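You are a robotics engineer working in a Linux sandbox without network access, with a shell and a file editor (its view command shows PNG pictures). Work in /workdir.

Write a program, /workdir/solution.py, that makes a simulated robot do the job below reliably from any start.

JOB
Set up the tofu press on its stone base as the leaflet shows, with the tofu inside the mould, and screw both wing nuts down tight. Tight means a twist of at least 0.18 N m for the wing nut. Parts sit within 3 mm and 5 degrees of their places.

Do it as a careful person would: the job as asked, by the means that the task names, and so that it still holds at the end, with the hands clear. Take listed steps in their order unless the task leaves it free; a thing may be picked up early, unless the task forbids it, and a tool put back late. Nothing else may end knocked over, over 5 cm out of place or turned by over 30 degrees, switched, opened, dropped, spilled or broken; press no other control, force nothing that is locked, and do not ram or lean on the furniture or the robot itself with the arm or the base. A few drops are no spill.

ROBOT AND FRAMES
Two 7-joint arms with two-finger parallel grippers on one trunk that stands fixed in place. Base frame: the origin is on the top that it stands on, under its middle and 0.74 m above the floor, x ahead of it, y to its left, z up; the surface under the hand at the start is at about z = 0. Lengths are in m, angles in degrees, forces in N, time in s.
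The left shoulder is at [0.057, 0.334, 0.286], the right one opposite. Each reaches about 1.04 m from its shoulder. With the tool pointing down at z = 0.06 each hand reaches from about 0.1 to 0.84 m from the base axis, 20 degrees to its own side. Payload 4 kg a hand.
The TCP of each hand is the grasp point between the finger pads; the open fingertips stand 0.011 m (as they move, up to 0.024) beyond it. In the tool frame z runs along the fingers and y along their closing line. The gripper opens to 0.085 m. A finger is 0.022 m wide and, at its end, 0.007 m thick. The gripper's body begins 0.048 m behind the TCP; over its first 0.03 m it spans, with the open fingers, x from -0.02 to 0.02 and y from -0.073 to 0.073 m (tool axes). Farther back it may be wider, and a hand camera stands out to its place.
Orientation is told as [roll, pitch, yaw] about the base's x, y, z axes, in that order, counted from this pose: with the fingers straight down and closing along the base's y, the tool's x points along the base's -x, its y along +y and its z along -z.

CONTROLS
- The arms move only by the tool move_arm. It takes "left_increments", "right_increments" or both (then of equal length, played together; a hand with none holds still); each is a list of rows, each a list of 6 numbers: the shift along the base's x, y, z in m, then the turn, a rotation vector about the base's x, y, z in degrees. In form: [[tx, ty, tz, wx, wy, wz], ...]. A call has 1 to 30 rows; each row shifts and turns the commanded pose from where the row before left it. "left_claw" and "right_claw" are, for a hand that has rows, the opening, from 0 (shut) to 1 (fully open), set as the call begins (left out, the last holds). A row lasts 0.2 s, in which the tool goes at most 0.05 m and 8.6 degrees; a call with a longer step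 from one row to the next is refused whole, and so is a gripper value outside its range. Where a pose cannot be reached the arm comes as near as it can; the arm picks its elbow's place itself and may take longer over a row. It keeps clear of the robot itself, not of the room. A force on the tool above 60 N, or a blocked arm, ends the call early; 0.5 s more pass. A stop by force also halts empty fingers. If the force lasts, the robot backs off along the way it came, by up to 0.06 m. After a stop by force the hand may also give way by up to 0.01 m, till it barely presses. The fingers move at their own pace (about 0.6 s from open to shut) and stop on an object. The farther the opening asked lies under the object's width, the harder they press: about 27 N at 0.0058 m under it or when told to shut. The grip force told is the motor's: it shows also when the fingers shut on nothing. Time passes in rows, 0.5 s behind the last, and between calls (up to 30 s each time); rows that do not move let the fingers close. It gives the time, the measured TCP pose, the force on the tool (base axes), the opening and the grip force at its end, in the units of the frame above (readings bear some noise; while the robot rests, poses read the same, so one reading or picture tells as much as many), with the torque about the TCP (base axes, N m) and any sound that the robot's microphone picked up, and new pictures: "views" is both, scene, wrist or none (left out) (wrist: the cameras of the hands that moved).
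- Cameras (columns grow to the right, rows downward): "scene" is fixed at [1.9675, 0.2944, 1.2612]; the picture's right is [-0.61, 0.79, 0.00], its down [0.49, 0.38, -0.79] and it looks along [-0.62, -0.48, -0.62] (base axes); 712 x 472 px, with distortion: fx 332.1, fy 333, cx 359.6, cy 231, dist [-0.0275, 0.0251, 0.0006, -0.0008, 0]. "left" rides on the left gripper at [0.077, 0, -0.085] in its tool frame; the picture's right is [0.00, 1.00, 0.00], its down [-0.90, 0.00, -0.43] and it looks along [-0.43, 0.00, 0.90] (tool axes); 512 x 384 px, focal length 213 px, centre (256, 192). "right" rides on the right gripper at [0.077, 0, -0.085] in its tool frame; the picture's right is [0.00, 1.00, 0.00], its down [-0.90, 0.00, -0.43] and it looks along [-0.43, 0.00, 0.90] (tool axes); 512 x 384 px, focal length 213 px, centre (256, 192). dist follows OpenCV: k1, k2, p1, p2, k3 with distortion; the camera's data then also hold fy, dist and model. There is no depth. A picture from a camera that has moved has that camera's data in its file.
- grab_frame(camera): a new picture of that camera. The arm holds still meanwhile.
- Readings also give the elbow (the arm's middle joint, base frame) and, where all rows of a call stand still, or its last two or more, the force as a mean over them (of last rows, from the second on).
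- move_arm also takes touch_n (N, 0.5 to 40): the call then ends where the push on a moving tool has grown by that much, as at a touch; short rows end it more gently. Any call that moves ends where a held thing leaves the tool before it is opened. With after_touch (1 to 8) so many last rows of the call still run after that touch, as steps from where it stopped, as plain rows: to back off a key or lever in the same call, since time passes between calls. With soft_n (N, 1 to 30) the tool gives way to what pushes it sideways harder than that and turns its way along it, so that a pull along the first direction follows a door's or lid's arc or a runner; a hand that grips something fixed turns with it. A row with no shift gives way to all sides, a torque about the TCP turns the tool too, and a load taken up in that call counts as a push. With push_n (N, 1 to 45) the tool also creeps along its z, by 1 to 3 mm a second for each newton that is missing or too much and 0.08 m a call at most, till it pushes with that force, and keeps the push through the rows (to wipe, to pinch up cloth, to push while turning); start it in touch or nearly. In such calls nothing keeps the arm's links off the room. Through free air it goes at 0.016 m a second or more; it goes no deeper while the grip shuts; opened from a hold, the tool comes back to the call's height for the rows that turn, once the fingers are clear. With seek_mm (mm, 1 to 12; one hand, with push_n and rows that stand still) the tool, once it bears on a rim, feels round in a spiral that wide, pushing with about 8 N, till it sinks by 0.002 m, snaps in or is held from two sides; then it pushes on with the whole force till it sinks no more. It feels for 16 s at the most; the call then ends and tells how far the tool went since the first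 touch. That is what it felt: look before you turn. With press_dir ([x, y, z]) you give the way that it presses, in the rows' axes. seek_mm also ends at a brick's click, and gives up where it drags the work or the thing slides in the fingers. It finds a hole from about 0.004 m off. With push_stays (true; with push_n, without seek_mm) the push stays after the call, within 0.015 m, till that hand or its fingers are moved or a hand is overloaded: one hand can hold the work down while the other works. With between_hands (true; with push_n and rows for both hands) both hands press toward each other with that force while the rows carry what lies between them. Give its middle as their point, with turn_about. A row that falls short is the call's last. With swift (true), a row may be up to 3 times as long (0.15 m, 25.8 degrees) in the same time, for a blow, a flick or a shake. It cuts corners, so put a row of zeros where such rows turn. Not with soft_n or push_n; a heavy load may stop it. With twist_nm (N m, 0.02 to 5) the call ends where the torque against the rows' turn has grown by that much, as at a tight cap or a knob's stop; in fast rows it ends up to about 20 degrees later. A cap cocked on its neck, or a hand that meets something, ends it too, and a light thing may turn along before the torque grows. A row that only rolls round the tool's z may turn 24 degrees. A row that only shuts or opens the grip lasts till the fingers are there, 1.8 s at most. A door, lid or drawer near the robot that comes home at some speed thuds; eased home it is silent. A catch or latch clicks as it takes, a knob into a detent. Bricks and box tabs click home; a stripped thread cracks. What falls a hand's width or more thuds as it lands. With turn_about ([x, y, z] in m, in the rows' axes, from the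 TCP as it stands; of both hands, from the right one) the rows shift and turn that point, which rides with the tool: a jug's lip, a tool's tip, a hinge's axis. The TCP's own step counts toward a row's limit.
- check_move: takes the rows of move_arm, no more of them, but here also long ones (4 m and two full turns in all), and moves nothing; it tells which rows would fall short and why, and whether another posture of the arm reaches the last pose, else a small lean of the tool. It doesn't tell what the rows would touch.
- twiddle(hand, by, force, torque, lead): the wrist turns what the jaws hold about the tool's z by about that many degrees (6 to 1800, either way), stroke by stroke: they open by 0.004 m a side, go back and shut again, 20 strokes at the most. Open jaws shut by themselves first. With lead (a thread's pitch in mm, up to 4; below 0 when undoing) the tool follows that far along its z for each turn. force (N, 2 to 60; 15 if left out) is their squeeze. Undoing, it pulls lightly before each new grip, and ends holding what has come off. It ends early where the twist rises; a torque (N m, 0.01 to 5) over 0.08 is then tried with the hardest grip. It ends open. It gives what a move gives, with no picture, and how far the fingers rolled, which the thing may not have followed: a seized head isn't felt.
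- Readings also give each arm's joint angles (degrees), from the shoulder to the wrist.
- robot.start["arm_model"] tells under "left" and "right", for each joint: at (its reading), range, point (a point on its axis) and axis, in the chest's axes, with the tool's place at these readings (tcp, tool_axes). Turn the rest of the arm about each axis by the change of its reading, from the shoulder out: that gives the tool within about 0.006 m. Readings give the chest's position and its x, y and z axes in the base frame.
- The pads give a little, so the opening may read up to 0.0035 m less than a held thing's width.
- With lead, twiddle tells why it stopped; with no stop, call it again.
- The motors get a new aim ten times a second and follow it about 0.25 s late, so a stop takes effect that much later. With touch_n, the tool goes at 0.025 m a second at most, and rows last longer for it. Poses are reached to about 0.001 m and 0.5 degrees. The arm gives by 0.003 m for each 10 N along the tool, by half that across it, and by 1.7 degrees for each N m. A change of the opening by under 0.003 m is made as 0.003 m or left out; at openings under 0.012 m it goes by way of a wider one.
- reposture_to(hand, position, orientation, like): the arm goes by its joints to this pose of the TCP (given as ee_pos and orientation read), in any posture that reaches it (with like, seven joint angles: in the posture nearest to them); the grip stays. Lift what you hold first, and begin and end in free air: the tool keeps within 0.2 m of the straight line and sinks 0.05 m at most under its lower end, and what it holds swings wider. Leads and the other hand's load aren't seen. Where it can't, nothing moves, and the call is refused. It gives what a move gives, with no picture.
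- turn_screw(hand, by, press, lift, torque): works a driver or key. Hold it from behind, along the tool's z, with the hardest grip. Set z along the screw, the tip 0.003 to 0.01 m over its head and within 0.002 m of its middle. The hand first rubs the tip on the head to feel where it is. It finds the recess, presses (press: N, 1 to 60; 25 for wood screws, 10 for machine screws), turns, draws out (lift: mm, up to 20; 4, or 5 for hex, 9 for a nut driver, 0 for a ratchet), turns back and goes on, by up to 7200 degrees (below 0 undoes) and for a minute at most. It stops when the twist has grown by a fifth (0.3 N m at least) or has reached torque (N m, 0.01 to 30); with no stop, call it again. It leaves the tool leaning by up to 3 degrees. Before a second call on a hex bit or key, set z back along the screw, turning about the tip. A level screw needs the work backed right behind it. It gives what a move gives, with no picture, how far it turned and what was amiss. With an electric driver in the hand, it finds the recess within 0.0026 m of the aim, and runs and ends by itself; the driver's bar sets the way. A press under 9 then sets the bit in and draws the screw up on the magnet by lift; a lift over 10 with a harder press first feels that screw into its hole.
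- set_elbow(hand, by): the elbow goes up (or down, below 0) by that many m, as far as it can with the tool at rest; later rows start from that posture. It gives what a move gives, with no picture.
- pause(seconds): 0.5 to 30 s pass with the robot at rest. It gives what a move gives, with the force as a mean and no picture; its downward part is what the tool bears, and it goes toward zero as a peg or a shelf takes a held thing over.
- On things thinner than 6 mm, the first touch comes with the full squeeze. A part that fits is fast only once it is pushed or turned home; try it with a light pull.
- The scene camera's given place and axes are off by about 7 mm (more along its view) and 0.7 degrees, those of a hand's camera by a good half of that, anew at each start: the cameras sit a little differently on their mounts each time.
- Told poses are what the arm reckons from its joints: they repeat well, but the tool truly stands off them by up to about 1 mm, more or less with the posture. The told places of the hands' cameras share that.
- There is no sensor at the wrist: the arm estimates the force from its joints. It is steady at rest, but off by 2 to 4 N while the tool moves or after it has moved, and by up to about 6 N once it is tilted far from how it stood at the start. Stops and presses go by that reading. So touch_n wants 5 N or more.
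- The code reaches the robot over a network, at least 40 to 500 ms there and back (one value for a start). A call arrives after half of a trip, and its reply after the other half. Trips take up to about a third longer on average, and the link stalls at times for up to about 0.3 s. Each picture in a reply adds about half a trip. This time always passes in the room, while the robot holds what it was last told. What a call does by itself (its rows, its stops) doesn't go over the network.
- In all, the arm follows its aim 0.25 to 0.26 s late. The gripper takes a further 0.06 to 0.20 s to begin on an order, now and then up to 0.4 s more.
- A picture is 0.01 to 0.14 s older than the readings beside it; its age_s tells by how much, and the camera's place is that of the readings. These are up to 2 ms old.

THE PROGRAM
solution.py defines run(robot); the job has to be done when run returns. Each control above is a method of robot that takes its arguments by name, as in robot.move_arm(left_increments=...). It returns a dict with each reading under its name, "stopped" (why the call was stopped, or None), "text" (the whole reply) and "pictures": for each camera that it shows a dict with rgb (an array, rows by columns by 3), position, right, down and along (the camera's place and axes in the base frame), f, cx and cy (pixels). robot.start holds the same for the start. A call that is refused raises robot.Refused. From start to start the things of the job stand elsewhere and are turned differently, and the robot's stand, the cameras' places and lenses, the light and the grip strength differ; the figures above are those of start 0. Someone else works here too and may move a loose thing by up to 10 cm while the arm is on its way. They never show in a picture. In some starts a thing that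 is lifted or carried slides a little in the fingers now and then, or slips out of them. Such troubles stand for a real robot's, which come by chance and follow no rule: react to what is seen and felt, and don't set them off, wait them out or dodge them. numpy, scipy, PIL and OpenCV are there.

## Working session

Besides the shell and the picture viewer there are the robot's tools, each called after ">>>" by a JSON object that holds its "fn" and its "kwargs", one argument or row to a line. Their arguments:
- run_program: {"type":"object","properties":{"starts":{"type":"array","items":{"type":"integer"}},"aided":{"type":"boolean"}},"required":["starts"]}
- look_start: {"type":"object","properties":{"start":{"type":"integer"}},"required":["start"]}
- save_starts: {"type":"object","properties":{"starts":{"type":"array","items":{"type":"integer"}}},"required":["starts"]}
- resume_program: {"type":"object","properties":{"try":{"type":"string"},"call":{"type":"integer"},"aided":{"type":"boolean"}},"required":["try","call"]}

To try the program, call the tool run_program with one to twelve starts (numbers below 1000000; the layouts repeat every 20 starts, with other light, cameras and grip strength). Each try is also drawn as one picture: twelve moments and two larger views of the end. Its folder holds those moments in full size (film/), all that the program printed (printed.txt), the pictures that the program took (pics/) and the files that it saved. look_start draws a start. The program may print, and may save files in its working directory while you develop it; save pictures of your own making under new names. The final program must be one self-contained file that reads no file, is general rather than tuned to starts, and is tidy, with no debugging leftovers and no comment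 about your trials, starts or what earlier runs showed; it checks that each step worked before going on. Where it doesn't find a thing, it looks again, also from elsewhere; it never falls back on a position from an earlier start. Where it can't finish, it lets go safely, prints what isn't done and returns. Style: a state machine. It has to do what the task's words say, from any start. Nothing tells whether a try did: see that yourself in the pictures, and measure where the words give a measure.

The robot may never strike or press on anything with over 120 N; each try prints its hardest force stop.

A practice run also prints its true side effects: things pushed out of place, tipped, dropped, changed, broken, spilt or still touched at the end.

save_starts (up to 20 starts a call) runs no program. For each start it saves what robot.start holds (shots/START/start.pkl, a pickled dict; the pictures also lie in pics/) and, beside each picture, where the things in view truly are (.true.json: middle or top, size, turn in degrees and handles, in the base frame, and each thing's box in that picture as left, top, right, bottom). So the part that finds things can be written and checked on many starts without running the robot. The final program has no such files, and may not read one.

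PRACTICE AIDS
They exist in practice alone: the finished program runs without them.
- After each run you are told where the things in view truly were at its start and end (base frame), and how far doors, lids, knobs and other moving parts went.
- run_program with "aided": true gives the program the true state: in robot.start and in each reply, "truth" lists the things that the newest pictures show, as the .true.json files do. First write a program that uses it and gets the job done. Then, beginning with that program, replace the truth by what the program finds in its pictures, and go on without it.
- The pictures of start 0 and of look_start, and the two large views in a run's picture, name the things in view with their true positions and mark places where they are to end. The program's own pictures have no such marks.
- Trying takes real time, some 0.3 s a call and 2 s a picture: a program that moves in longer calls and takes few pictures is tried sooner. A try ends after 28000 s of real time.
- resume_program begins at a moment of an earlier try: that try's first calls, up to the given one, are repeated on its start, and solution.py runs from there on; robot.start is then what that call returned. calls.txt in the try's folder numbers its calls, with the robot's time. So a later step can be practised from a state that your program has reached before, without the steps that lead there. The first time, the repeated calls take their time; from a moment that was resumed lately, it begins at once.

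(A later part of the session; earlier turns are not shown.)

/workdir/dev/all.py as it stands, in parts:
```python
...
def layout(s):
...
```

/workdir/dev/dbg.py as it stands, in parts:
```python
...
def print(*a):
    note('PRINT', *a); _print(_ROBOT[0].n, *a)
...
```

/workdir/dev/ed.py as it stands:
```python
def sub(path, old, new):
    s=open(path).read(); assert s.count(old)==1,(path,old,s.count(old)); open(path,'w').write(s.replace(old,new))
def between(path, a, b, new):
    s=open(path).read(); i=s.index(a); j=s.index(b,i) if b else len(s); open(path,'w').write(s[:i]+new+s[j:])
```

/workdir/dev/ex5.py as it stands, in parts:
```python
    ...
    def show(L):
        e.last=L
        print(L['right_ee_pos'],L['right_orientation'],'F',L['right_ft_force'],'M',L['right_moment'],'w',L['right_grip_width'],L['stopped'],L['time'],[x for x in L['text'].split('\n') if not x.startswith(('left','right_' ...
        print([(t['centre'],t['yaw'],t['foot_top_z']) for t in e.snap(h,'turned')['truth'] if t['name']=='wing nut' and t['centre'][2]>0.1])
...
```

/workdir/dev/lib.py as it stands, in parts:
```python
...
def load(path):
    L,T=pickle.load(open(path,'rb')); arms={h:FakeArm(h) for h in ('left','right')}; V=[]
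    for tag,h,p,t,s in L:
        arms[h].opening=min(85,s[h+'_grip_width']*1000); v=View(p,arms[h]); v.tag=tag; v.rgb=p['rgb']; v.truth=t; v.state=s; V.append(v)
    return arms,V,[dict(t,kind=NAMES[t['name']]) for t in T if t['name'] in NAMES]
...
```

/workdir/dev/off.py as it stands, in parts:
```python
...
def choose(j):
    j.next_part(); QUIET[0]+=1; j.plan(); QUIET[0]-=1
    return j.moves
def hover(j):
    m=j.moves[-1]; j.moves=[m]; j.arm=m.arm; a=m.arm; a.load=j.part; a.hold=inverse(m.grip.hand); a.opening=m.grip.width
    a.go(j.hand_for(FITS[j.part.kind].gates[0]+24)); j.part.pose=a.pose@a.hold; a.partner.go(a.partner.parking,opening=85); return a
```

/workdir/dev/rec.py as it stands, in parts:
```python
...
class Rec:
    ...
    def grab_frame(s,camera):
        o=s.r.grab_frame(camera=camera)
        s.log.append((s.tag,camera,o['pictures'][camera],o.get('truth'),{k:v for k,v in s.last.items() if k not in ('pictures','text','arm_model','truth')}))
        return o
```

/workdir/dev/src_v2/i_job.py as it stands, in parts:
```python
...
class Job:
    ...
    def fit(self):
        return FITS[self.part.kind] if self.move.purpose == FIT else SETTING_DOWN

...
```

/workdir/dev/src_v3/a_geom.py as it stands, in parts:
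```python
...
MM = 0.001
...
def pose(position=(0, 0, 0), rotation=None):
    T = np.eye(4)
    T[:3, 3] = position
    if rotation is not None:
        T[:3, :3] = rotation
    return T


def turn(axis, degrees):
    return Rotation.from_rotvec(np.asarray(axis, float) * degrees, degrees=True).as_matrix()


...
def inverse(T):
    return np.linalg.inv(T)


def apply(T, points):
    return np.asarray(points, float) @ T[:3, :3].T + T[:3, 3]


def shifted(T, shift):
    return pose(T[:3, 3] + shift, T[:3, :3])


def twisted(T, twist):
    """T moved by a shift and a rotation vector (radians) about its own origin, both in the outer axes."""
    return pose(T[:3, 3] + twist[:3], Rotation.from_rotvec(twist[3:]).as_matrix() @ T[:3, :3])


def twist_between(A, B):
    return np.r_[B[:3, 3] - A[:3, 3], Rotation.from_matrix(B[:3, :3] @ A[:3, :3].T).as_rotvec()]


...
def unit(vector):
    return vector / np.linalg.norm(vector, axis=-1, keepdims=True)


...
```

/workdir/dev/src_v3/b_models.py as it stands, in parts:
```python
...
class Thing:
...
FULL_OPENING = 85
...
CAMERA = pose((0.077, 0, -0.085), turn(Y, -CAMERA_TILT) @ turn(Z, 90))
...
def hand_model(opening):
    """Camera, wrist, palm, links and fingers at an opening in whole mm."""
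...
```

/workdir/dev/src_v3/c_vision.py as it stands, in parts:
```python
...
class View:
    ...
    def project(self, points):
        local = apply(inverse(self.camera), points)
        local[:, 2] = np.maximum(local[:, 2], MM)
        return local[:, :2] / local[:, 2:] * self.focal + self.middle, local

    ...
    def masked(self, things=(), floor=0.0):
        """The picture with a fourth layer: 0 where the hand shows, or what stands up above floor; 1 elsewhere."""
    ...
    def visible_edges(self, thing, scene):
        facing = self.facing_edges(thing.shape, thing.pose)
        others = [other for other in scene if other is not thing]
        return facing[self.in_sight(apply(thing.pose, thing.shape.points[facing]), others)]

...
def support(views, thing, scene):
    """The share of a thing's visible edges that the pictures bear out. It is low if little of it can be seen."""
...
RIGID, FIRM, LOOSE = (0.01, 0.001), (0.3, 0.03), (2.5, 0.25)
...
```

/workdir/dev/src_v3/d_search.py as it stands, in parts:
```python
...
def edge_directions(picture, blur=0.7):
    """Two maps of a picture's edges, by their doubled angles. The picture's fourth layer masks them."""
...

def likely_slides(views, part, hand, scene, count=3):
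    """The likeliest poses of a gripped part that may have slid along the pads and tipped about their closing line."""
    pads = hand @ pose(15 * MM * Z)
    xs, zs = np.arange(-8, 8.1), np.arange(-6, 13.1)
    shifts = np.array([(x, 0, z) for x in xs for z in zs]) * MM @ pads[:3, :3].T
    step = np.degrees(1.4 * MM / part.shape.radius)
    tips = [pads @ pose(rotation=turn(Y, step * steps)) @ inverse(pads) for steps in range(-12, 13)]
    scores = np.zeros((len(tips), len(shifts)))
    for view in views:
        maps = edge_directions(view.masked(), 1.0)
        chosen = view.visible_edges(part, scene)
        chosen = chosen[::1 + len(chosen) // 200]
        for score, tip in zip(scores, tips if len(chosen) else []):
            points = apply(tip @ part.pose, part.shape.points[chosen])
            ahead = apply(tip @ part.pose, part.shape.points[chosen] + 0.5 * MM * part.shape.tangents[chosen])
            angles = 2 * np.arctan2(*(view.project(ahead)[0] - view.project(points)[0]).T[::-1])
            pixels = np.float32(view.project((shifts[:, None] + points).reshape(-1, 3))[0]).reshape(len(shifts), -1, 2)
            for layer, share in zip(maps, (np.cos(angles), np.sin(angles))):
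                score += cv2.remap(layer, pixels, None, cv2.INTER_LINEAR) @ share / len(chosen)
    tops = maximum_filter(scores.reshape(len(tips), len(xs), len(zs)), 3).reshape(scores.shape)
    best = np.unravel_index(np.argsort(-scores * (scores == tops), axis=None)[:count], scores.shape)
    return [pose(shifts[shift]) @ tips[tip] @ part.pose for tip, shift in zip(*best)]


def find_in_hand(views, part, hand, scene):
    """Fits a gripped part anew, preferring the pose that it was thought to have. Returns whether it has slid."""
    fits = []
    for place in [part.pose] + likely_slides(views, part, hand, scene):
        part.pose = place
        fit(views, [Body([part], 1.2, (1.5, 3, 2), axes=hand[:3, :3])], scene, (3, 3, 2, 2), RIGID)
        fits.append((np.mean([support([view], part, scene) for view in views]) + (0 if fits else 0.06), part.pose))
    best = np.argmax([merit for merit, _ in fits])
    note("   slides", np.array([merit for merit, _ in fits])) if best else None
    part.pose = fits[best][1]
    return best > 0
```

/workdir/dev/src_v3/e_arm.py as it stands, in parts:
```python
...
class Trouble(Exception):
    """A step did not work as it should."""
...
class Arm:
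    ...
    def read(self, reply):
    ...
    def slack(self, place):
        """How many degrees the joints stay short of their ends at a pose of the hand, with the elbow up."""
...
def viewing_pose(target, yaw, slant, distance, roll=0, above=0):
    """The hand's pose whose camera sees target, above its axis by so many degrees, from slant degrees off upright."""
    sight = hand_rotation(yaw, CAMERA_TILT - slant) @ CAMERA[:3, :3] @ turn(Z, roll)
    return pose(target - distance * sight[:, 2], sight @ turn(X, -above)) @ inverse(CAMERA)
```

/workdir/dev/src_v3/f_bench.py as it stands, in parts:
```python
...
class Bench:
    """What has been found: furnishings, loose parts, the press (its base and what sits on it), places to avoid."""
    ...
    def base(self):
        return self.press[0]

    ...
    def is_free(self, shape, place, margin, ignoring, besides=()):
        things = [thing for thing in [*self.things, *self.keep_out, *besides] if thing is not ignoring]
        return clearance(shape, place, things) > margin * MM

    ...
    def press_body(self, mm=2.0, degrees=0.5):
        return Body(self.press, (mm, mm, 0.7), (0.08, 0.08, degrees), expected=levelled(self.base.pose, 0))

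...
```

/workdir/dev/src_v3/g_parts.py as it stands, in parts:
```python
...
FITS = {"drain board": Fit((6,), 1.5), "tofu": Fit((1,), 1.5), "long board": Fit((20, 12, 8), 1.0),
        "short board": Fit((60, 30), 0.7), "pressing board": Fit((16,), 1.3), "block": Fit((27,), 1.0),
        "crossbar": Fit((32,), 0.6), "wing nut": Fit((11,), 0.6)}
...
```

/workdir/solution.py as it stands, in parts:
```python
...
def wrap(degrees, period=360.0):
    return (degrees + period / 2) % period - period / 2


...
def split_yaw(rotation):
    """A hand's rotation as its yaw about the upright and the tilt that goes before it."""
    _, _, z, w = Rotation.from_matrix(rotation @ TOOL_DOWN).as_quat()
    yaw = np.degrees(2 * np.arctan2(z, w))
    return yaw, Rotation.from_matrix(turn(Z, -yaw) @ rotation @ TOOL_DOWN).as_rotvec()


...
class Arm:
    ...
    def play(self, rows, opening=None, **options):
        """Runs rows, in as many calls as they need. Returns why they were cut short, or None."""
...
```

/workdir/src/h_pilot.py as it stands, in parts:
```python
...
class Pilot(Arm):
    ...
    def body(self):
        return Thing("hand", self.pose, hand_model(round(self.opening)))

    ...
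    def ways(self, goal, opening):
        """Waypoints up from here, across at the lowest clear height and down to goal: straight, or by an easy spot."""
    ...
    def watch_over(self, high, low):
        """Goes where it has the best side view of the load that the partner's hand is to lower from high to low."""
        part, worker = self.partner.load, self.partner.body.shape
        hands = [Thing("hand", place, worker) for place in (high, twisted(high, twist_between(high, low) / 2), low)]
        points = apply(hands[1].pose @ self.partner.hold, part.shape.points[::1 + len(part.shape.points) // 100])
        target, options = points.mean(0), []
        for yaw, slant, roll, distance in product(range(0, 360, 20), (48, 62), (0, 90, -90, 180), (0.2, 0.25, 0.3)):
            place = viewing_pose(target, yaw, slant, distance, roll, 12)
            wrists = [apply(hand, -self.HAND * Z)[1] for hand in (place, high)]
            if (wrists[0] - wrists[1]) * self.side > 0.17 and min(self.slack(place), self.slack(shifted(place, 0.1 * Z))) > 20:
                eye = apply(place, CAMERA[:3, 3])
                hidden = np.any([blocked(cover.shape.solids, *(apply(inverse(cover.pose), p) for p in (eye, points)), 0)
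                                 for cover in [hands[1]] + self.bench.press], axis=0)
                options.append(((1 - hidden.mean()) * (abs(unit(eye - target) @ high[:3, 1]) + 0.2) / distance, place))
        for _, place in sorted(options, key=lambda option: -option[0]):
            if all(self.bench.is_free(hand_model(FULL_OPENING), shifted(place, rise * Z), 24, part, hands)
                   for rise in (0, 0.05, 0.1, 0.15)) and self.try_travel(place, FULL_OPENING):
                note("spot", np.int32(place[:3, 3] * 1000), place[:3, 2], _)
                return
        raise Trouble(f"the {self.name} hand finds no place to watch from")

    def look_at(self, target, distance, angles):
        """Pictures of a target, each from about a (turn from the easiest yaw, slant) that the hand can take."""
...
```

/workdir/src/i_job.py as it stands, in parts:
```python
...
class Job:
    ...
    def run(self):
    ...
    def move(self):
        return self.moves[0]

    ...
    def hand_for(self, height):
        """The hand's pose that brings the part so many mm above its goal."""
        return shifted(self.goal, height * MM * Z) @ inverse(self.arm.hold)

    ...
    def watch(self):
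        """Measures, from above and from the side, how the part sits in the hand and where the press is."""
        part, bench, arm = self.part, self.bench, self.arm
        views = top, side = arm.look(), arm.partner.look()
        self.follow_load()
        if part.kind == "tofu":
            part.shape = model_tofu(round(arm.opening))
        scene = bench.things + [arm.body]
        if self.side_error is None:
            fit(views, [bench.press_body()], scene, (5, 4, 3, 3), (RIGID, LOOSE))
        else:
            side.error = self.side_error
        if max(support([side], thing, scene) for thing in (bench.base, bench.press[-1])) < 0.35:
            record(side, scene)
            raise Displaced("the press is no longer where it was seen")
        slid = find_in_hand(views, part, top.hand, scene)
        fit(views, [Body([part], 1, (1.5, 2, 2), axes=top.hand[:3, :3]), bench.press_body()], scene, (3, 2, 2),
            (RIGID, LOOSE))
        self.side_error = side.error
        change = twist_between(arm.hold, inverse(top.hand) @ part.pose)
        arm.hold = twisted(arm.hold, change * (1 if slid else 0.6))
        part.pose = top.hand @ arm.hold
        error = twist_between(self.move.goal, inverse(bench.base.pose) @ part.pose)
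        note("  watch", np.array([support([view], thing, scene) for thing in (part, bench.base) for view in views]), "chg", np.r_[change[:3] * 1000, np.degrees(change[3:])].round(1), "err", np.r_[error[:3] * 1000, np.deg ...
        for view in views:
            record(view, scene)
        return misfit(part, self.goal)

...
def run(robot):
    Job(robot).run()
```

```bash
cd /workdir && cat > /tmp/a.py <<'EOF'
exec(open('/workdir/dev/all.py').read().split("if __name__")[0])
for r in (6,17):
    j=layout(r); m=choose(j); a=hover(j); self=a.partner; high=a.pose; low=j.hand_for(0); part=j.part
    print(r,part.kind,high[:3,3],high[:3,2],high[:3,0],j.bench.base.pose[:3,3])
    hands = [Thing("hand", place, a.body.shape) for place in (high, twisted(high, twist_between(high, low) / 2), low)]
    target=apply(hands[1].pose@a.hold,part.shape.centre); L=[]
    for yaw, slant, roll, distance in product(range(0, 360, 20), (35,48, 62), (0, 90, -90, 180), (0.2, 0.25, 0.3,0.36)):
        place = viewing_pose(target, yaw, slant, distance, roll, 12)
        w = [apply(hand, -self.HAND * Z) for hand in (place, high)]
        sl=min(self.slack(place), self.slack(shifted(place, 0.1 * Z)))
        free=all(self.bench.is_free(hand_model(FULL_OPENING), shifted(place, rise * Z), 24, part, hands) for rise in (0, 0.05, 0.1, 0.15)) if sl>20 else None
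        if sl>20 and free: L.append((yaw,slant,roll,distance,round((w[0][1]-w[1][1])*self.side,2),round(np.linalg.norm(w[0]-w[1]),2),int(sl),len(list(self.ways(place,85))), round(abs(unit(apply(place, CAMERA[:3, 3]) - target) @ high[:3, 1]),2)))
    print(len(L),sorted([tuple(map(float,l)) for l in L if l[4]>0.12],key=lambda l:-l[-1]/l[3])[:10])
EOF
python /tmp/a.py
```

```text
6 drain board [ 0.42 -0.02  0.09] [ 0.  0. -1.] [0.03 1.   0.  ] [ 0.47 -0.02  0.  ]
16 [(240.0, 62.0, 90.0, 0.36, 0.49, 0.53, 20.0, 3.0, 0.41), (300.0, 48.0, 0.0, 0.36, 0.29, 0.33, 21.0, 3.0, 0.39), (240.0, 48.0, 90.0, 0.36, 0.42, 0.45, 27.0, 3.0, 0.35), (240.0, 35.0, 90.0, 0.36, 0.34, 0.37, 33.0, 3.0, 0.27), (280.0, 62.0, 0.0, 0.36, 0.43, 0.43, 46.0, 3.0, 0.18), (280.0, 48.0, 0.0, 0.36, 0.32, 0.35, 35.0, 3.0, 0.15), (260.0, 62.0, 0.0, 0.36, 0.43, 0.44, 30.0, 3.0, 0.12), (260.0, 62.0, 90.0, 0.36, 0.51, 0.51, 37.0, 3.0, 0.12), (280.0, 35.0, 90.0, 0.36, 0.29, 0.34, 30.0, 3.0, 0.12), (260.0, 48.0, 0.0, 0.36, 0.32, 0.36, 31.0, 3.0, 0.1)]
17 drain board [0.53 0.04 0.09] [ 0.  0. -1.] [0.56 0.83 0.  ] [0.57 0.02 0.  ]
22 [(300.0, 62.0, 0.0, 0.36, 0.35, 0.39, 31.0, 3.0, 0.79), (280.0, 62.0, 90.0, 0.3, 0.39, 0.43, 25.0, 3.0, 0.61), (300.0, 48.0, 0.0, 0.36, 0.26, 0.31, 26.0, 3.0, 0.67), (280.0, 62.0, 0.0, 0.36, 0.4, 0.4, 41.0, 3.0, 0.61), (280.0, 62.0, 90.0, 0.36, 0.44, 0.48, 33.0, 3.0, 0.61), (280.0, 48.0, 0.0, 0.36, 0.3, 0.32, 37.0, 3.0, 0.52), (280.0, 48.0, 90.0, 0.36, 0.36, 0.4, 38.0, 3.0, 0.52), (260.0, 62.0, 0.0, 0.36, 0.4, 0.42, 20.0, 3.0, 0.36), (260.0, 62.0, 90.0, 0.36, 0.48, 0.49, 31.0, 3.0, 0.36), (260.0, 48.0, 0.0, 0.36, 0.3, 0.34, 21.0, 3.0, 0.3)]
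```

```bash
cd /workdir && cat > /tmp/e1.py <<'EOF'
exec(open('dev/ed.py').read())
H='src/h_pilot.py'; J='src/i_job.py'; D='src/d_search.py'
sub(H,'''product(range(0, 360, 20), (48, 62), (0, 90, -90, 180), (0.2, 0.25, 0.3)):''','''product(range(0, 360, 20), (48, 62), (0, 90, -90), (0.2, 0.25, 0.3, 0.36)):''')
sub(H,'''                return
        raise Trouble(f"the {self.name} hand finds no place to watch from")
''','''                break
''')
between(D,'def likely_slides(','def find_in_hand(','''def edge_score(view, maps, shape, place, chosen, shifts):
    """How well the chosen edge points of a shape lie on the view's edges, summed up, for each of the shifts."""
    points = apply(place, shape.points[chosen])
    ahead = apply(place, shape.points[chosen] + 0.5 * MM * shape.tangents[chosen])
    angles = 2 * np.arctan2(*(view.project(ahead)[0] - view.project(points)[0]).T[::-1])
    pixels = np.float32(view.project((shifts[:, None] + points).reshape(-1, 3))[0]).reshape(len(shifts), -1, 2)
    return sum(cv2.remap(layer, pixels, None, cv2.INTER_LINEAR) @ share
               for layer, share in zip(maps, (np.cos(angles), np.sin(angles))))


def likely_shift(view, things, scene):
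    """The level shift of a few mm that brings the things' edges best onto the view's."""
    shifts = np.array([(x, y, 0) for x, y in product(np.arange(-6, 6.1, 0.5), repeat=2)]) * MM
    maps, scores = edge_directions(view.masked(), 1.0), np.zeros(len(shifts))
    for thing in things:
        chosen = view.visible_edges(thing, scene)
        if len(chosen):
            scores += edge_score(view, maps, thing.shape, thing.pose, chosen, shifts)
    return shifts[np.argmax((scores + 1) / (1 + (shifts ** 2).sum(1) / 0.01 ** 2))]


def likely_slides(views, part, hand, scene, count=3):
    """The likeliest poses of a gripped part that may have slid along the pads and tipped about their closing line."""
    pads = hand @ pose(15 * MM * Z)
    xs, zs = np.arange(-8, 8.1), np.arange(-6, 13.1)
    shifts = np.array([(x, 0, z) for x in xs for z in zs]) * MM @ pads[:3, :3].T
    step = np.degrees(1.4 * MM / part.shape.radius)
    tips = [pads @ pose(rotation=turn(Y, step * steps)) @ inverse(pads) for steps in range(-12, 13)]
    scores = np.zeros((len(tips), len(shifts)))
    for view in views:
        maps = edge_directions(view.masked(), 1.0)
        chosen = view.visible_edges(part, scene)
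        chosen = chosen[::1 + len(chosen) // 200]
        for score, tip in zip(scores, tips if len(chosen) else []):
            score += edge_score(view, maps, part.shape, tip @ part.pose, chosen, shifts) / len(chosen)
    tops = maximum_filter(scores.reshape(len(tips), len(xs), len(zs)), 3).reshape(scores.shape)
    best = np.unravel_index(np.argsort(-scores * (scores == tops), axis=None)[:count], scores.shape)
    return [pose(shifts[shift]) @ tips[tip] @ part.pose for tip, shift in zip(*best)]


''')
EOF
python /tmp/e1.py; cat > dev/w1.py <<'EOF'
# offline: first watch of each part, old fit against the one with the shift search
import sys; RUN=sys.argv[1]; sys.argv=['x',RUN+'_start0']
exec(open('/workdir/dev/show.py').read())
def note(*a): pass
from multiprocessing import Pool
def one(run):
    global P,R
    P,R=pickle.load(open(run+'/log.pkl','rb')); R={r['n']:r for r in R}; out=[]
    N=[int(l.split()[0]) for l in open(run+'/notes.txt') if ' spot ' in l]
    for n0 in N:
        n=min([k for k in R if k>n0]+[9999])
        if n+1 not in R: continue
        top,things=view(n); side,_=view(n+1); hand=Thing('hand',top.told,top.hand_shape)
        b=[t for t in things if t.kind=='base'][0]
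        part=min([t for t in things if t.kind in FITS],key=lambda t:np.linalg.norm(t.centre-top.told[:3,3]))
        press=[b]+[t for t in things if t.kind in FITS and np.linalg.norm(t.pose[:2,3]-b.pose[:2,3])<0.11 and t is not part]
        scene=things+[hand]; B=Bench(); B.press=press
        sup=lambda: np.array([np.mean([support([v],t,scene) for t in press if t.kind!='tofu']) for v in (top,side)])
        old=sup(); e0=side.error.copy(); side.error=np.zeros(6); top.error=np.zeros(6)
        s1=likely_shift(top,press,scene); B.press_body().move(np.r_[s1,0,0,0]); s2=likely_shift(side,press,scene); side.error[:3]=-s2
        fit([top,side],[B.press_body()],scene,(4,3,3,2),(RIGID,LOOSE)); new=sup()
        out.append((run[-7:],n,part.kind,old,new,s1[:2]*1000,-s2[:2]*1000,(side.error-e0)[:3]*1000,support([side],b,scene),support([side],press[-1],scene),support([top],b,scene)))
    return out
with Pool(2) as p: O=sum(p.map(one,sorted(glob.glob(f'/workdir/runs/{RUN}_*')),1),[])
print(len(O),np.mean([o[3] for o in O],0),np.mean([o[4] for o in O],0))
for o in O:
    if np.abs(o[3]-o[4]).max()>0.12 or max(o[8:10])<0.5 or np.abs(o[5]).max()>1.1: print(*o[:8],np.array(o[8:]))
EOF
time OMP_NUM_THREADS=1 OPENBLAS_NUM_THREADS=1 python dev/w1.py 030 | cut -c1-150 | head -40
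```

```text
102 [0.54 0.63] [0.54 0.66]
_start1 169 long board [0.62 0.56] [0.61 0.76] [0. 0.] [-0.   2.5] [-0.43  0.8   0.58] [0.75 0.79 0.68]
_start3 363 short board [0.69 0.45] [0.69 0.63] [0. 0.] [-1.5  2. ] [-1.05  1.7  -1.18] [0.72 0.69 0.73]
_start3 593 crossbar [0.32 0.48] [0.32 0.68] [0.  0.5] [-0.   3.5] [0.08 1.46 0.13] [0.68 0.81 0.41]
_start6 76 drain board [0.3 0.6] [0.29 0.75] [0.  0.5] [-2.5 -0. ] [-1.92  0.52  0.9 ] [0.75 0.75 0.29]
_start6 133 tofu [0.51 0.43] [0.51 0.79] [0. 0.] [-3.5 -1.5] [-2.9  -0.29  1.31] [0.82 0.76 0.57]
_start6 481 pressing board [0.57 0.32] [0.57 0.58] [0. 0.] [-3.  -0.5] [-1.68 -0.13  0.3 ] [0.7  0.5  0.68]
_start6 527 pressing board [0.51 0.27] [0.5  0.53] [0. 0.] [-3. -1.] [-1.43 -0.15 -0.01] [0.71 0.49 0.65]
_start6 579 pressing board [0.49 0.27] [0.49 0.53] [0. 0.] [-3.5 -0.5] [-1.93  0.13 -0.01] [0.71 0.51 0.68]
_start6 625 pressing board [0.46 0.28] [0.46 0.52] [0. 0.] [-3.  -0.5] [-1.29  0.09 -0.01] [0.71 0.36 0.68]
_start6 674 pressing board [0.46 0.35] [0.45 0.5 ] [0. 0.] [-3. -1.] [-0.03 -0.07 -0.19] [0.71 0.35 0.63]
_start6 738 pressing board [0.46 0.31] [0.47 0.49] [0. 0.] [-3. -1.] [-0.46 -0.06 -0.22] [0.7  0.32 0.58]
_start6 796 pressing board [0.47 0.38] [0.46 0.5 ] [0. 0.] [-2.5 -0.5] [ 0.25 -0.08 -0.23] [0.7  0.36 0.65]
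real	0m18.868s
user	0m32.308s
sys	0m1.760s
```

```bash
cd /workdir && cat > /tmp/e1.py <<'EOF'
exec(open('dev/ed.py').read())
J='src/i_job.py'
sub(J,'''            fit(views, [bench.press_body()], scene, (5, 4, 3, 3), (RIGID, LOOSE))
''','''            bench.press_body().move(np.r_[likely_shift(top, bench.press, scene), 0, 0, 0])
            side.error[:3] = -likely_shift(side, bench.press, scene)
            fit(views, [bench.press_body()], scene, (4, 3, 3, 2), (RIGID, LOOSE))
''')
EOF
python /tmp/e1.py; ./n 030_start3 283 375 "$(cat X)|stray" | cut -c1-150 | head -36; cat > /tmp/a.py <<'EOF'
import sys; sys.argv=['x','030_start3']
exec(open('/workdir/dev/show.py').read())
last=None
for n,p in P.items():
    c=[(t['centre'],t['yaw']) for t in p[2] if 'stone' in t['name']]
    if c and c!=last: print(n,c); last=c
EOF
python /tmp/a.py
```

```text
 285 examine 0.83 [639.86 280.13 34.17] [0. 0.01 1.] T[0 0 1]/0
 285 plan [('left', 'fit', 4, 51, [517, 86, 29])]
 292 pick 1.00 [-0.5 0.28 0.68] 10.00 30.60 [0.1 1.8 -1.4] T[0 -1 1]/0
 296 stop: stopped in row 10 (left hand): the held thing left the tool; the commanded pose is now the measured one
 296 SOUND heard: thud
 296 PRINT short board: the left hand did not reach its goal (stopped in row 10 (left hand): the held thing left the tool; the commanded pose is now t
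 298 look_nearby short board
 313 examine 0.85 [639.77 281.25 34.12] [-0. 0.01 1.] T[0 0 1]/0
 313 plan [('left', 'fit', 4, 51, [517, 86, 29])]
 320 pick 0.99 [0.33 0.36 -0.24] 10.00 30.60 [0.1 0.7 -0.8] T[0 0 1]/0
 327 spot [536 -17 216] [-0.13 0.74 -0.66] 3.81
 329 watch [0.85 0.69 0.71 0.28] chg [0.1 0.7 -0.7 -0.6 -0.1 0.2] err [0.3 0.3 85.1 0.6 0.4 0.2] F 0 T[0 0 1]/1
 332 watch [0.8 0.69 0.73 0.28] chg [-0. 0.2 -0.2 -0.2 0.1 0.] err [-0.2 -0.1 67.4 -0.1 -0.3 -0.4] F 2 T[0 0 1]/1
 335 watch [0.82 0.71 0.68 0.28] chg [0.1 0.2 -0.1 -0.2 0.2 -0.] err [-0.3 -0. 64.6 -0.2 0.3 0.] F 0 T[0 0 1]/0
 338 watch [0.81 0.67 0.72 0.28] chg [0. -0. -0.1 0.1 0. 0.1] err [-0.1 0.1 62.5 -0.2 0.2 -0.] F -1 T[0 0 1]/0
 341 watch [0.8 0.69 0.72 0.29] chg [-0.2 0.1 0.1 -0.1 -0.2 -0.] err [-0.5 -0.2 57.2 -0.1 0.3 -0.1] F 0 T[0 0 1]/0
 344 PRINT short board: the press is no longer where it was seen
 344 start_over short board
 362 spot [486 -55 168] [0.08 0.89 -0.46] 3.80
 364 slides [0.38 0.73 0.45 0.48]
 364 watch [0.8 0.71 0.74 0.44] chg [0.4 0.2 7.8 -0.2 1.2 0.2] err [-1.7 -2.4 78.1 -1.3 0.1 0.3] F 2 T[0 0 0]/1
 367 watch [0.82 0.72 0.73 0.41] chg [0. 0.4 0.1 -0.3 0.2 -0.1] err [0.6 0.6 66.5 0.1 0. 0.3] F 2 T[-1 0 0]/1
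 370 watch [0.83 0.68 0.74 0.43] chg [-0.1 0.1 0.2 -0.1 0. -0.1] err [0. 0.3 63.8 0.1 0.1 0.4] F 1 T[0 1 0]/1
 373 watch [0.84 0.68 0.73 0.43] chg [-0.2 -0.3 0.2 0.3 0. 0.1] err [-0. 0.3 61.4 0.1 -0.1 -0.2] F 2 T[0 1 1]/1
5 [([0.524, 0.03, 0.076], 96.0)]
925 [([0.512, 0.024, 0.076], 91.0)]
936 [([0.512, 0.023, 0.076], 91.0)]
945 [([0.524, 0.0, 0.076], 96.0)]
973 [([0.522, -0.003, 0.076], 95.0)]
1002 [([0.525, 0.003, 0.076], 96.0)]
```

```bash
cd /workdir && ./n 030_start3 590 700 "$(cat X)|stray" | cut -c1-135 | head -42
```

```text
 592 spot [425 -9 274] [0.7 0.26 -0.66] 3.67
 594 watch [0.71 0.88 0.41 0.51] chg [0.5 -0.1 -0.5 -0.1 0.3 0.1] err [-2.4 -0.8 55.9 0.2 0.3 0.6] F 0 T[-1 0 0]/1
 597 watch [0.73 0.87 0.41 0.46] chg [0.9 0.1 -0. -0.1 0.2 -0.] err [-0.4 -0.6 39.3 -0.1 0. -0.4] F 0 T[-1 1 0]/1
 600 watch [0.59 0.92 0.4 0.51] chg [0.6 0. -0.3 -0.1 -0. 0.] err [-0.7 0.1 36.7 -0. 0. 0.1] F 0 T[-1 1 0]/1
 603 watch [0.61 0.86 0.41 0.5] chg [0.3 -0. -0. 0.2 0. 0.] err [-0.3 0.5 34.3 -0.2 -0. 0.2] F 0 T[-1 1 0]/1
 606 watch [0.56 0.87 0.42 0.5] chg [0.1 -0. 0.1 0.1 0. 0.] err [0.4 -0.2 33.2 -0.2 0. -0.3] F 0 T[-1 1 0]/1
 609 watch [0.64 0.85 0.42 0.5] chg [-0.1 -0. 0.1 0. -0. -0.] err [-1.1 -0.1 34.2 0.1 -0.4 0.1] F 0 T[0 1 0]/1
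 612 watch [0.64 0.88 0.39 0.47] chg [0.2 -0. 0. 0. -0.1 0.] err [-0.1 -0.2 32.8 0.1 0.3 0.2] F -1 T[0 1 1]/1
 615 watch [0.59 0.84 0.41 0.45] chg [0.4 0. -0.1 0. 0. 0.] err [0. -0.1 33.5 -0.3 -0.1 -0.4] F -1 T[-1 1 0]/0
 618 watch [0.66 0.84 0.42 0.47] chg [-0.1 -0. -0.1 0.1 0. 0.] err [-0.3 0.6 33.2 0.1 -0.4 0.1] F 0 T[-1 2 0]/1
 621 watch [0.59 0.85 0.39 0.56] chg [-0.8 0. -0.1 -0.1 -0. -0.] err [0.7 -0.2 34.4 0.1 0.4 0.1] F 0 T[0 1 0]/1
 624 watch [0.67 0.88 0.41 0.51] chg [0.2 -0. -0. 0. -0. 0.] err [-0. 0.5 32.9 0.1 0.3 0.1] F -1 T[-1 1 1]/1
 627 watch [0.59 0.85 0.42 0.48] chg [0.3 -0. 0.2 0. -0.1 -0.] err [-0.6 -0.5 33.8 -0.3 -0.1 0.2] F -1 T[-1 2 1]/0
 630 watch [0.69 0.83 0.42 0.52] chg [0.1 0. -0.1 0. 0. 0.] err [0.3 0.4 33.6 0.1 -0.5 -0.4] F -1 T[-1 1 0]/1
 633 watch [0.65 0.85 0.4 0.51] chg [-0. 0. -0.1 0. -0. 0.] err [-0.2 0.1 33.9 0. 0.3 0.1] F -2 T[-1 1 1]/1
 636 watch [0.67 0.89 0.42 0.48] chg [0.2 0. 0. 0.1 -0.2 0.] err [-1.1 0.2 28.7 0.1 0.2 0.1] F 0 T[-1 1 1]/1
 639 watch [0.68 0.88 0.38 0.54] chg [-0.4 -0.1 0.4 -0.1 -0.2 -0.] err [-0.7 -0. 7.7 0.1 -0. 0.1] F 2 T[-2 1 1]/1
 639 BLOCKED 7.84
 642 watch [0.7 0.86 0.39 0.57] chg [-0.2 -0. 0.1 0.1 -0. 0.] err [-0.6 0.7 14.2 0.1 -0. -0.] F -3 T[-1 1 0]/1
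 645 watch [0.71 0.88 0.36 0.54] chg [0.1 -0. 0.1 -0.1 -0.1 0.] err [-0.7 -1. 7.7 -0. -0. 0.] F 0 T[-1 1 1]/0
 645 BLOCKED 7.73
 648 watch [0.72 0.86 0.38 0.54] chg [0.1 -0. 0. 0.2 -0. 0.] err [-0.8 0.5 14.1 -0. -0. -0.1] F -3 T[-1 1 1]/1
 651 watch [0.71 0.89 0.36 0.54] chg [-0.2 0. 0. -0.1 -0.1 -0.] err [-0.8 -0.3 9. -0. 0.1 -0.] F -2 T[-1 1 0]/1
 651 BLOCKED 9.22
 654 watch [0.72 0.89 0.4 0.57] chg [-0.1 -0. -0.2 0.2 -0.1 0.] err [-0.5 0.5 16.9 -0.2 -0.2 -0.2] F -5 T[-1 1 1]/0
 657 watch [0.72 0.86 0.41 0.57] chg [0.1 -0. 0. 0.1 0. 0.] err [-0.5 -0.2 13.9 -0.3 0. -0.2] F -2 T[0 1 1]/0
 657 BLOCKED 14.03
 660 watch [0.73 0.9 0.4 0.55] chg [-0.3 0. -0.2 -0.1 -0.2 -0.] err [-0.5 0.5 21.3 -0.1 0. 0.1] F -4 T[-1 1 0]/1
 663 watch [0.72 0.9 0.39 0.55] chg [0.2 0. 0.1 0.1 -0.2 -0.] err [-0.5 0.1 19.1 -0.2 -0.1 0.2] F -2 T[-1 1 1]/0
 663 BLOCKED 19.49
 666 watch [0.67 0.88 0.39 0.53] chg [0.1 0. -0.2 0. -0.1 0.] err [-0.7 0.3 27.1 -0.2 -0.2 0.1] F -3 T[-1 1 0]/0
 669 watch [0.71 0.91 0.39 0.52] chg [0.2 -0. 0.2 -0. -0.1 -0.] err [-0.7 -0.5 19.9 -0.3 -0.3 0.1] F 0 T[-1 1 1]/0
 669 BLOCKED 20.48
 669 PRINT crossbar: it does not go home
 669 start_over crossbar
 676 spot [413 -25 255] [0.72 0.23 -0.65] 3.30
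 678 watch [0.61 0.95 0.43 0.76] chg [-0.9 0.1 -0.2 -0.4 0.1 -0.] err [0.3 -0.4 55.7 0.2 0.2 0.1] F 0 T[0 1 1]/1
 681 watch [0.54 0.42 0.42 0.8] chg [-1.1 -0.4 2.9 2. 0.1 0.4] err [0.3 0.8 36.6 -1.2 -0. -0.2] F -1 T[-1 0 -1]/0
 684 watch [0.68 0.76 0.41 0.8] chg [-0.9 -0. 1.4 0. 0.2 0.] err [0.1 -0. 33.8 -0.5 0.1 -0.3] F 0 T[-1 0 0]/1
 687 watch [0.66 0.88 0.41 0.81] chg [-0.3 0.2 0.4 -0.9 0. -0.1] err [0.3 0.2 33.1 0.2 -0.1 0.1] F -1 T[-1 0 0]/1
 690 watch [0.67 0.88 0.42 0.81] chg [-0.2 0.1 0.5 -0.3 0. -0.1] err [0.4 0. 32.8 0.4 -0. 0.1] F 0 T[-1 -1 1]/1
 693 watch [0.69 0.88 0.42 0.81] chg [-0.2 0. 0.1 -0.1 0. -0.] err [0.4 -0. 33.7 0.4 -0. 0.] F -1 T[0 0 1]/1
```

```bash
cd /workdir && for s in 3 8 9 10 11 12; do echo "== $s"; grep -aB12 "release \['crossbar" runs/030_start$s/notes.txt | grep -aE "watch|BLOCK" | tail -3 | sed -E 's/ +/ /g' | cut -c1-140;  grep -a "INSPECT crossbar" runs/030_start$s/notes.txt| sed -E 's/ +/ /g'; done; ./n 030_start3 890 1081 "$(cat X)|stray|stroke" | cut -c1-150 | head -60
```

```text
== 3
 708 watch [0.69 0.87 0.4 0.81] chg [-0. -0. 0.1 0.1 0. 0. ] err [ 0.1 -0.3 33.7 -0.3 -0.1 0. ] F 1 T[0 0 1]/0
 711 watch [0.72 0.9 0.4 0.81] chg [ 0. 0.1 0.1 -0.7 -0.1 -0.1] err [ 0.2 0.3 29.2 0.1 -0.1 0.1] F 0 T[-1 0 0]/0
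 714 watch [0.75 0.86 0.38 0.78] chg [ 0.4 0.1 0.3 -0.6 -0.2 -0.1] err [ 0.1 0.3 2.7 0.5 -0.2 0.1] F 0 T[-1 0 1]/0
 724 INSPECT crossbar 0.85 [-0.11 0.39 0.05] [ 0.72 -0.2 0.13] T[-1 0 1]/0
== 8
 571 watch [0.7 0.81 0.42 0.74] chg [ 0.1 -0. -0.1 0.2 -0. 0. ] err [-0.1 0.1 33.8 0. 0.2 -0.1] F 0 T[ 0 -1 0]/0
 574 watch [0.73 0.84 0.42 0.74] chg [-0.2 0. 0. -0.1 -0. 0. ] err [-0. -0.1 29.4 0. 0.2 -0. ] F 0 T[-1 -1 0]/0
 577 watch [0.77 0.77 0.42 0.66] chg [-0.3 -0. 0. 0.3 0.1 0.1] err [-0.7 -0.1 2.8 0.2 0.2 -0.1] F 1 T[ 0 -1 0]/0
 588 INSPECT crossbar 0.86 [-0.16 -0.02 -0.37] [-0.14 0.31 -0. ] T[ 0 -1 1]/0
== 9
 621 watch [0.69 0.93 0.42 0.8 ] chg [ 0.1 0. -0. 0. -0. -0. ] err [-0. 0.2 33.6 -0.3 0.3 -0.2] F 0 T[0 0 1]/0
 624 watch [0.71 0.91 0.42 0.8 ] chg [ 0.2 -0.1 -0.2 0.1 0. 0.1] err [ 0. 0.2 28. -0.3 0.3 -0.2] F 0 T[ 0 -1 0]/0
 627 watch [0.77 0.84 0.42 0.78] chg [ 0. -0. 0.5 -0.1 -0. -0. ] err [-0.7 0. 3.5 0. -0.1 -0.1] F 0 T[0 0 1]/0
 637 INSPECT crossbar 0.81 [-0.52 0.28 0.08] [ 0.68 0.06 -0.17] T[0 0 0]/0
== 10
 537 watch [0.76 0.89 0.42 0.77] chg [ 0. 0. 0.2 0. -0. 0. ] err [ 0.2 -0. 33.5 -0.1 0.3 -0. ] F 0 T[1 1 1]/1
 540 watch [0.78 0.9 0.4 0.78] chg [-0.2 -0. 0.1 0.2 -0. 0. ] err [-0.1 0.4 28.9 -0. 0.3 0. ] F 2 T[0 0 0]/1
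 543 watch [0.81 0.8 0.41 0.79] chg [-0.3 -0. -0.3 0. -0.1 -0. ] err [ 0.1 -0.3 3.5 0.1 -0.4 0. ] F 1 T[1 1 0]/0
 553 INSPECT crossbar 0.88 [ 0.96 0.05 -0.97] [ 0.47 0.12 -0.01] T[0 1 2]/0
== 11
 602 watch [0.77 0.6 0.37 0.76] chg [-0.3 0. -0. 0.2 1.6 -0. ] err [ 0.4 -0.3 3.8 0.2 -1.4 -0.2] F 2 T[0 0 1]/2
 605 watch [0.74 0.5 0.39 0.77] chg [ 0.4 0. -0.2 0.1 2.1 -0.1] err [ 0.5 -0.2 3.7 -0.3 -1.1 -0.3] F 4 T[0 0 1]/2
 608 watch [0.74 0.7 0.37 0.77] chg [0.1 0. 0.1 0.1 0.9 0. ] err [-0.4 0.4 1.8 0.5 -0.1 0.2] F 3 T[0 0 1]/1
 618 INSPECT crossbar 0.78 [-0.21 0.14 -0.49] [-0.48 0.31 0.39] T[0 0 1]/0
== 12
 593 BLOCKED 8.19
 596 watch [0.8 0.79 0.35 0.7 ] chg [-0.1 0.1 -0.2 -0.3 -0.1 -0. ] err [ 0.4 -0.3 16.3 0. -0. -0.2] F -2 T[ 0 1 -1]/1
 599 watch [0.84 0.8 0.34 0.71] chg [-0.1 -0.1 0.1 0.5 0.1 0.1] err [ 0.1 0.4 3.5 0.3 -0.2 0.3] F 1 T[0 2 0]/1
 609 INSPECT crossbar 0.75 [ 0.72 0.45 -0.1 ] [-0.92 0. 0.43] T[0 0 0]/0
 890 stop: stopped in row 3 (right hand): the held thing left the tool; the commanded pose is now the measured one
 891 stop: stopped in row 3 (right hand): the held thing left the tool; the commanded pose is now the measured one
 892 twists [0. -0.2 -0.28 -0.07 0.11 0.12 0.04 0.36 0.51 0.39 0.46 0.16 0.86]
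 893 stop: stopped in row 4 (right hand): the torque grew by the amount asked; the commanded pose is now the measured one
 894 stop: stopped in row 3 (right hand): the held thing left the tool; the commanded pose is now the measured one
 895 stop: stopped in row 3 (right hand): the held thing left the tool; the commanded pose is now the measured one
 899 stop: stopped in row 3 (right hand): the held thing left the tool; the commanded pose is now the measured one
 905 twists [0. 0.31 -0.36 -0.15 -0.17 0.21 -0.13 0.04 -0.11 0.01 0.01 0. -0.07]
 906 stop: stopped in row 10 (right hand): the held thing left the tool; the commanded pose is now the measured one
 918 twists [0. -0.29 0.06 -0.12 -0.2 -0.01 -0.18 0.12 0.19 -0.09 0.1 0.11 0.06]
 920 PRINT wing nut: the right hand did not reach its goal (out of reach)
 928 examine 0.47 [514.56 -81.59 145.9] [-0. 0.01 1.] T[-1 2 0]/0
 928 plan [('right', 'fit', 0, 52, [535, -74, 141])]
 935 pick 0.49 [0.37 -0.61 -0.] 43.70 31.10 [1.9 -2.1 -1.5] T[0 2 0]/0
 937 PRINT wing nut: the right hand did not reach its goal (out of reach)
 937 start_over wing nut
 940 stop: stopped in row 4 (right hand): the held thing left the tool; the commanded pose is now the measured one
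 940 PRINT wing nut: the right hand did not reach its goal (stopped in row 4 (right hand): the held thing left the tool; the commanded pose is now the
 942 look_nearby wing nut
 957 examine 0.45 [536.07 -104.73 146.52] [0.01 0. 1.] T[0 1 -1]/0
 957 plan [('right', 'fit', 0, 52, [535, -74, 141])]
 964 pick 0.52 [0.19 -0.45 0.41] 43.70 30.70 [1.7 -0.5 1.] T[0 1 0]/0
 966 PRINT wing nut: the right hand did not reach its goal (out of reach)
 966 start_over wing nut
 967 stop: stopped in row 4 (right hand): the held thing left the tool; the commanded pose is now the measured one
 968 PRINT wing nut: it slipped out of the fingers
 970 look_nearby wing nut
 985 examine 0.47 [531.96 -107.06 146.14] [0. -0. 1.] T[-1 1 0]/0
 985 plan [('right', 'fit', 0, 52, [535, -74, 141])]
 992 pick 0.59 [0.25 -0.47 0.75] 43.70 30.80 [1.8 1.2 0.9] T[-1 2 0]/0
 994 PRINT wing nut: the right hand did not reach its goal (out of reach)
 994 start_over wing nut
 997 stop: stopped in row 4 (right hand): the held thing left the tool; the commanded pose is now the measured one
 997 PRINT wing nut: the right hand did not reach its goal (stopped in row 4 (right hand): the held thing left the tool; the commanded pose is now the
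 999 look_nearby wing nut
1014 examine 0.64 [427.14 -227.08 14.22] [-0.32 0.95 0.01] T[-1 2 0]/90
1014 plan [('right', 'pass on', 0, 35, [438, -264, 99]), ('left', 'fit', 0, 57, [511, 132, 141])]
1021 pick 0.73 [0.53 -0.2 0.4] 19.20 30.80 [2.4 0.7 -0.4] T[-2 3 0]/90
1024 check: right hand would fall short: row 6, 7, 8 (row 6: joint 4 at its end (1 is at the shoulder); short by 0.008 m and 47.0 degrees; another pos
1025 check: right hand would fall short: row 7, 8, 9 (row 7: joint 4 at its end (1 is at the shoulder); short by 0.017 m and 45.0 degrees; another pos
1026 check: right hand would fall short: row 7 (row 7: joint 4 at its end (1 is at the shoulder); short by 0.014 m and 18.0 degrees; another posture o
1026 RISE right [23. 36.2 31.7 125.3 -65.1 40.9 -40.5]
1031 take_over wing nut
1034 slides [0.11 0.53 0.25 0.23]
1038 pick 0.53 [0.48 0.09 -0.4] 43.70 30.40 [0.1 0.6 -0.7] T[-1 -1 3]/26
1043 UNTANGLE right [97.3 -31.8 87.7 99.9 32. 82.6 75.5]
1043 RISE right [97.3 -31.8 87.7 99.9 32. 82.6 75.5]
1049 spot [480 -7 238] [0.08 0.89 -0.46] 2.97
1051 watch [0.61 0.64 0.24 0.26] chg [1.3 -0. -1.1 0.1 2.1 0.] err [0.8 -0.6 35.9 -1.2 0.8 0.2] F 0 T[0 -1 2]/1
1054 watch [0.6 0.48 0.17 0.25] chg [0.7 -0. -0.7 0.1 1.1 0.] err [-0.2 -0. 17.2 -0.2 0.5 0.2] F 0 T[0 0 1]/1
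1057 watch [0.59 0.54 0.18 0.25] chg [0.5 -0. -0.5 0.1 0.9 -0.] err [-0.4 -0. 15.2 -0.7 0.1 0.2] F 0 T[0 0 1]/1
1060 watch [0.58 0.45 0.16 0.24] chg [0.1 -0. 0. -0.1 0.4 -0.1] err [0. -0.3 12. -0.5 0.7 -0.2] F -2 T[-1 0 1]/1
1063 watch [0.59 0.46 0.16 0.24] chg [0.2 -0. -0.2 0.1 0.3 0.1] err [-0.1 -0.2 8.9 -0.6 0.8 -0.2] F -1 T[-1 0 1]/1
1066 watch [0.62 0.44 0.09 0.24] chg [0. 0. -0.1 0.1 -0. 0.1] err [0.2 -0.2 -1. -0.2 -0.4 -0.2] F 1 T[-1 0 1]/2
1066 start_thread wing nut
1071 on stud 0.12 [-0.15 -0.13 -0.87] T[7 88 -138]/90
1071 PRINT wing nut: it does not stay on the stud
1079 examine 0.33 [547.45 130.69 149.67] [-0.37 0.93 0.08] T[-27 89 -136]/90
1079 PRINT wing nut: it is not where it was seen
1079 finish wing nut
```

```bash
cd /workdir && ./n 030_start3 724 892 "$(cat X)|stray|slides" | cut -c1-140 | tail -32; grep -aE "twists" runs/030_start{8,9,10,11,12}/notes.txt | sed -E 's/ +/ /g; s/runs.030_//; s/.notes.txt//'
```

```text
 759 watch [0.42 0.6 0.45 0.75] chg [1.5 -0.6 0.9 1. 1.3 -0.1] err [3.7 0.1 34.2 0.9 -0.8 0.2] F 0 T[0 2 0]/2
 762 watch [0.57 0.69 0.38 0.76] chg [0.5 -0.5 0.4 0.8 0.1 -0.1] err [0.8 0.5 17.6 0.6 -0.3 -0.3] F 0 T[0 2 0]/1
 765 watch [0.6 0.69 0.38 0.75] chg [0.1 -0.2 0.1 0.4 -0.5 0.] err [-0.1 -0.1 14.8 -0. 0.2 0.2] F 1 T[0 1 0]/1
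 768 watch [0.59 0.66 0.37 0.75] chg [0. -0.1 0.1 0.2 -0. 0.2] err [-0.5 0.1 12.3 0.2 0.2 -0.4] F -1 T[-1 2 0]/1
 771 watch [0.58 0.73 0.37 0.77] chg [0. -0.1 0. 0.2 -0.1 0.1] err [-0.4 0.1 12.5 0.3 0.2 0.] F 0 T[0 2 0]/1
 774 watch [0.58 0.7 0.37 0.76] chg [-0. -0. 0.1 0.1 0. 0.1] err [-0.5 0.1 12.4 0.3 0.2 -0.] F 0 T[0 2 0]/1
 777 watch [0.58 0.66 0.37 0.75] chg [0.2 0. -0.2 0.2 0.1 0.1] err [0.5 0.7 13.6 0.1 -0.2 -0.1] F 0 T[0 1 0]/1
 780 watch [0.58 0.7 0.38 0.75] chg [-0. -0. 0. 0.2 0.1 0.2] err [0.5 -0.7 11.9 0.2 -0.3 -0.2] F -1 T[0 2 1]/1
 783 watch [0.59 0.67 0.37 0.78] chg [-0. -0. 0.1 0. 0.1 -0.] err [-0.3 0.2 12.4 0.2 -0.3 -0.2] F -2 T[0 2 0]/1
 786 watch [0.57 0.7 0.36 0.77] chg [0.1 0. 0. 0.1 0.3 0.2] err [-0.1 0.2 8.1 0.2 -0.5 -0.3] F -1 T[0 2 1]/1
 789 watch [0.55 0.57 0.33 0.76] chg [0.1 -0.1 0.2 -0.6 1. -0.6] err [-0.2 0. -0.3 -0.4 -0.7 0.6] F -1 T[0 2 1]/0
 789 start_thread wing nut
 795 on stud 0.46 [0.66 -0.2 -1.22] T[-1 1 1]/0
 798 stroke 1 -24.10 [-0.1 0.5 -1.2] -0.10 28.30
 805 stroke 2 -24.50 [0.7 1.3 0.] -0.24 28.30
 812 stroke 3 -24.50 [1.2 -0.8 0.] -0.06 28.30
 819 stroke 4 -24.50 [0.9 -1.4 -0.1] -0.17 28.30
 826 stroke 5 -24.30 [1.5 0.2 0.1] -0.15 28.30
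 833 stroke 6 -24.30 [-0.2 0.9 -0.1] 0.19 28.30
 840 stroke 7 -25.20 [1.9 1.1 -0.5] -0.16 28.30
 847 stroke 8 -24.70 [2. 2.2 -0.6] -0.26 28.80
 854 stroke 9 -24.50 [0.9 -0.5 -1.2] -0.18 28.30
 861 stroke 10 -24.30 [1.4 0.6 0.2] -0.37 28.80
 868 stroke 11 -24.80 [0.2 -0.7 0.7] -0.06 28.30
 875 stroke 12 -24.50 [-0.6 -1. 1.1] -0.12 28.30
 880 stop: stopped in row 12 (right hand): the torque grew by the amount asked; the commanded pose is now the measured one
 887 stop: stopped in row 3 (right hand): the held thing left the tool; the commanded pose is now the measured one
 888 stop: stopped in row 3 (right hand): the held thing left the tool; the commanded pose is now the measured one
 889 stop: stopped in row 3 (right hand): the held thing left the tool; the commanded pose is now the measured one
 890 stop: stopped in row 3 (right hand): the held thing left the tool; the commanded pose is now the measured one
 891 stop: stopped in row 3 (right hand): the held thing left the tool; the commanded pose is now the measured one
 892 twists [0. -0.2 -0.28 -0.07 0.11 0.12 0.04 0.36 0.51 0.39 0.46 0.16 0.86]
start8: 751 twists [0. 0.42 0.51 0.57 0.81]
start9: 793 twists [ 0. 0.44 -0.08 -0.1 -0.03 0.05 0.2 0.48 0.9 0.63]
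start9: 992 twists [ 0. -0.16 -0.05 -0.16 -0.16 -0.04 -0.04 0.15 0.53 0.88 1. ]
start10: 704 twists [ 0. -0.01 0.02 0.15 0.03 0.04 0.09 0.04 -0.02 0.69 1.19]
start10: 890 twists [0. 0.11 0.12 0.12 0.12 0.07 0.06 0.05 0.09 0. 0.7 1.07]
start11: 775 twists [ 0. 0.01 -0.13 0.75 0.38 0.5 0.17 0.82 0.84]
start11: 801 twists [0. 0.68 0.94]
start11:1034 twists [ 0. -0.13 -0.01 -0.09 0.15 0.48 0.49 0.58 0.67]
start12: 770 twists [ 0. 0.15 0.18 0.23 0.08 -0.07 0.01 0.49 0.53 0.46 0.31 0.25 0.82]
start12: 773 twists [0. 1.18 1.23]
start12: 939 twists [ 0. -0.03 0.08 0.26 0.28 0.49 0.6 0.89]
```

```bash
cd /workdir && sed -n '876,883p' runs/030_start3/calls.txt | cut -c1-150; grep -an "stop\|twists\|stroke" runs/030_start10/notes.txt | sed -E 's/ +/ /g' | cut -c1-120| awk -F: '{print $2 $3}' | awk '$1>680 && $1<712'; sed -n '688,695p' runs/030_start10/calls.txt | cut -c1-150; cat > dev/x4.py <<'EOF'

def run(robot):
    name = NAME
    arm = Arm(robot, name); out = []
    y0 = split_yaw(arm.pose[:3, :3])[0]; cmd = 0; high = 0
    for i in range(60):
        step = 5 if i < PRE else 1.5
        st = arm.play([[0, 0, 0, 0, 0, -step], [0.0] * 6, [0.0] * 6]); cmd += step
        T = robot.grab_frame(camera=name)['truth']
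        nut = min([t for t in T if t['name'] == 'wing nut'], key=lambda t: np.linalg.norm(t['centre'] - arm.pose[:3, 3]))
        base = [t for t in T if 'stone' in t['name']][0]
        out.append('%5.1f %5.1f M%5.2f o%.1f s%2.0f F%s nut %s base %s %s %s' % (cmd, wrap(y0 - split_yaw(arm.pose[:3, :3])[0]), arm.moment[2], arm.opening, arm.squeeze, np.int32(arm.force), nut['yaw'], base['yaw'], base['centre'][:2], 'STOP' if st else ''))
        high += arm.moment[2] > 0.5
        if high > 9: break
    out.append(str(nut))
    open('out.txt', 'w').write('\n'.join(out))
EOF
(cat src/[a-e]*.py; echo "NAME='right'; PRE=4"; cat dev/x4.py) > solution.py
```

```text
876 1282.7 s move_arm
877 1283.7 s move_arm
878 1288.8 s move_arm
879 1290.0 s move_arm
880 1293.0 s move_arm
881 1294.7 s move_arm
882 1295.8 s move_arm
883 1297.6 s move_arm
 682 stroke 11 -11.10 [0.6 2. 0. ] 0.04 28.50
 689 stroke 12 -11.10 [ 0.2 3.5 -0.7] 0.17 29.10
 694 stop stopped in row 19 (right hand)
 695 stop stopped in row 2 (right hand)
 704 twists [ 0. -0.01 0.02 0.15 0.03 0.04 0.09 0.04 -0.02 0.69 1.19]
 704 stroke 13 127.50 [0.7 0. 0.5] 1.19 29.70
 705 stop stopped in row 3 (right hand)
688 1074.7 s move_arm
689 1077.1 s move_arm
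690 1078.5 s move_arm
691 1079.7 s move_arm
692 1084.9 s move_arm
693 1086.1 s move_arm
694 1091.1 s move_arm
695 1091.7 s move_arm
```

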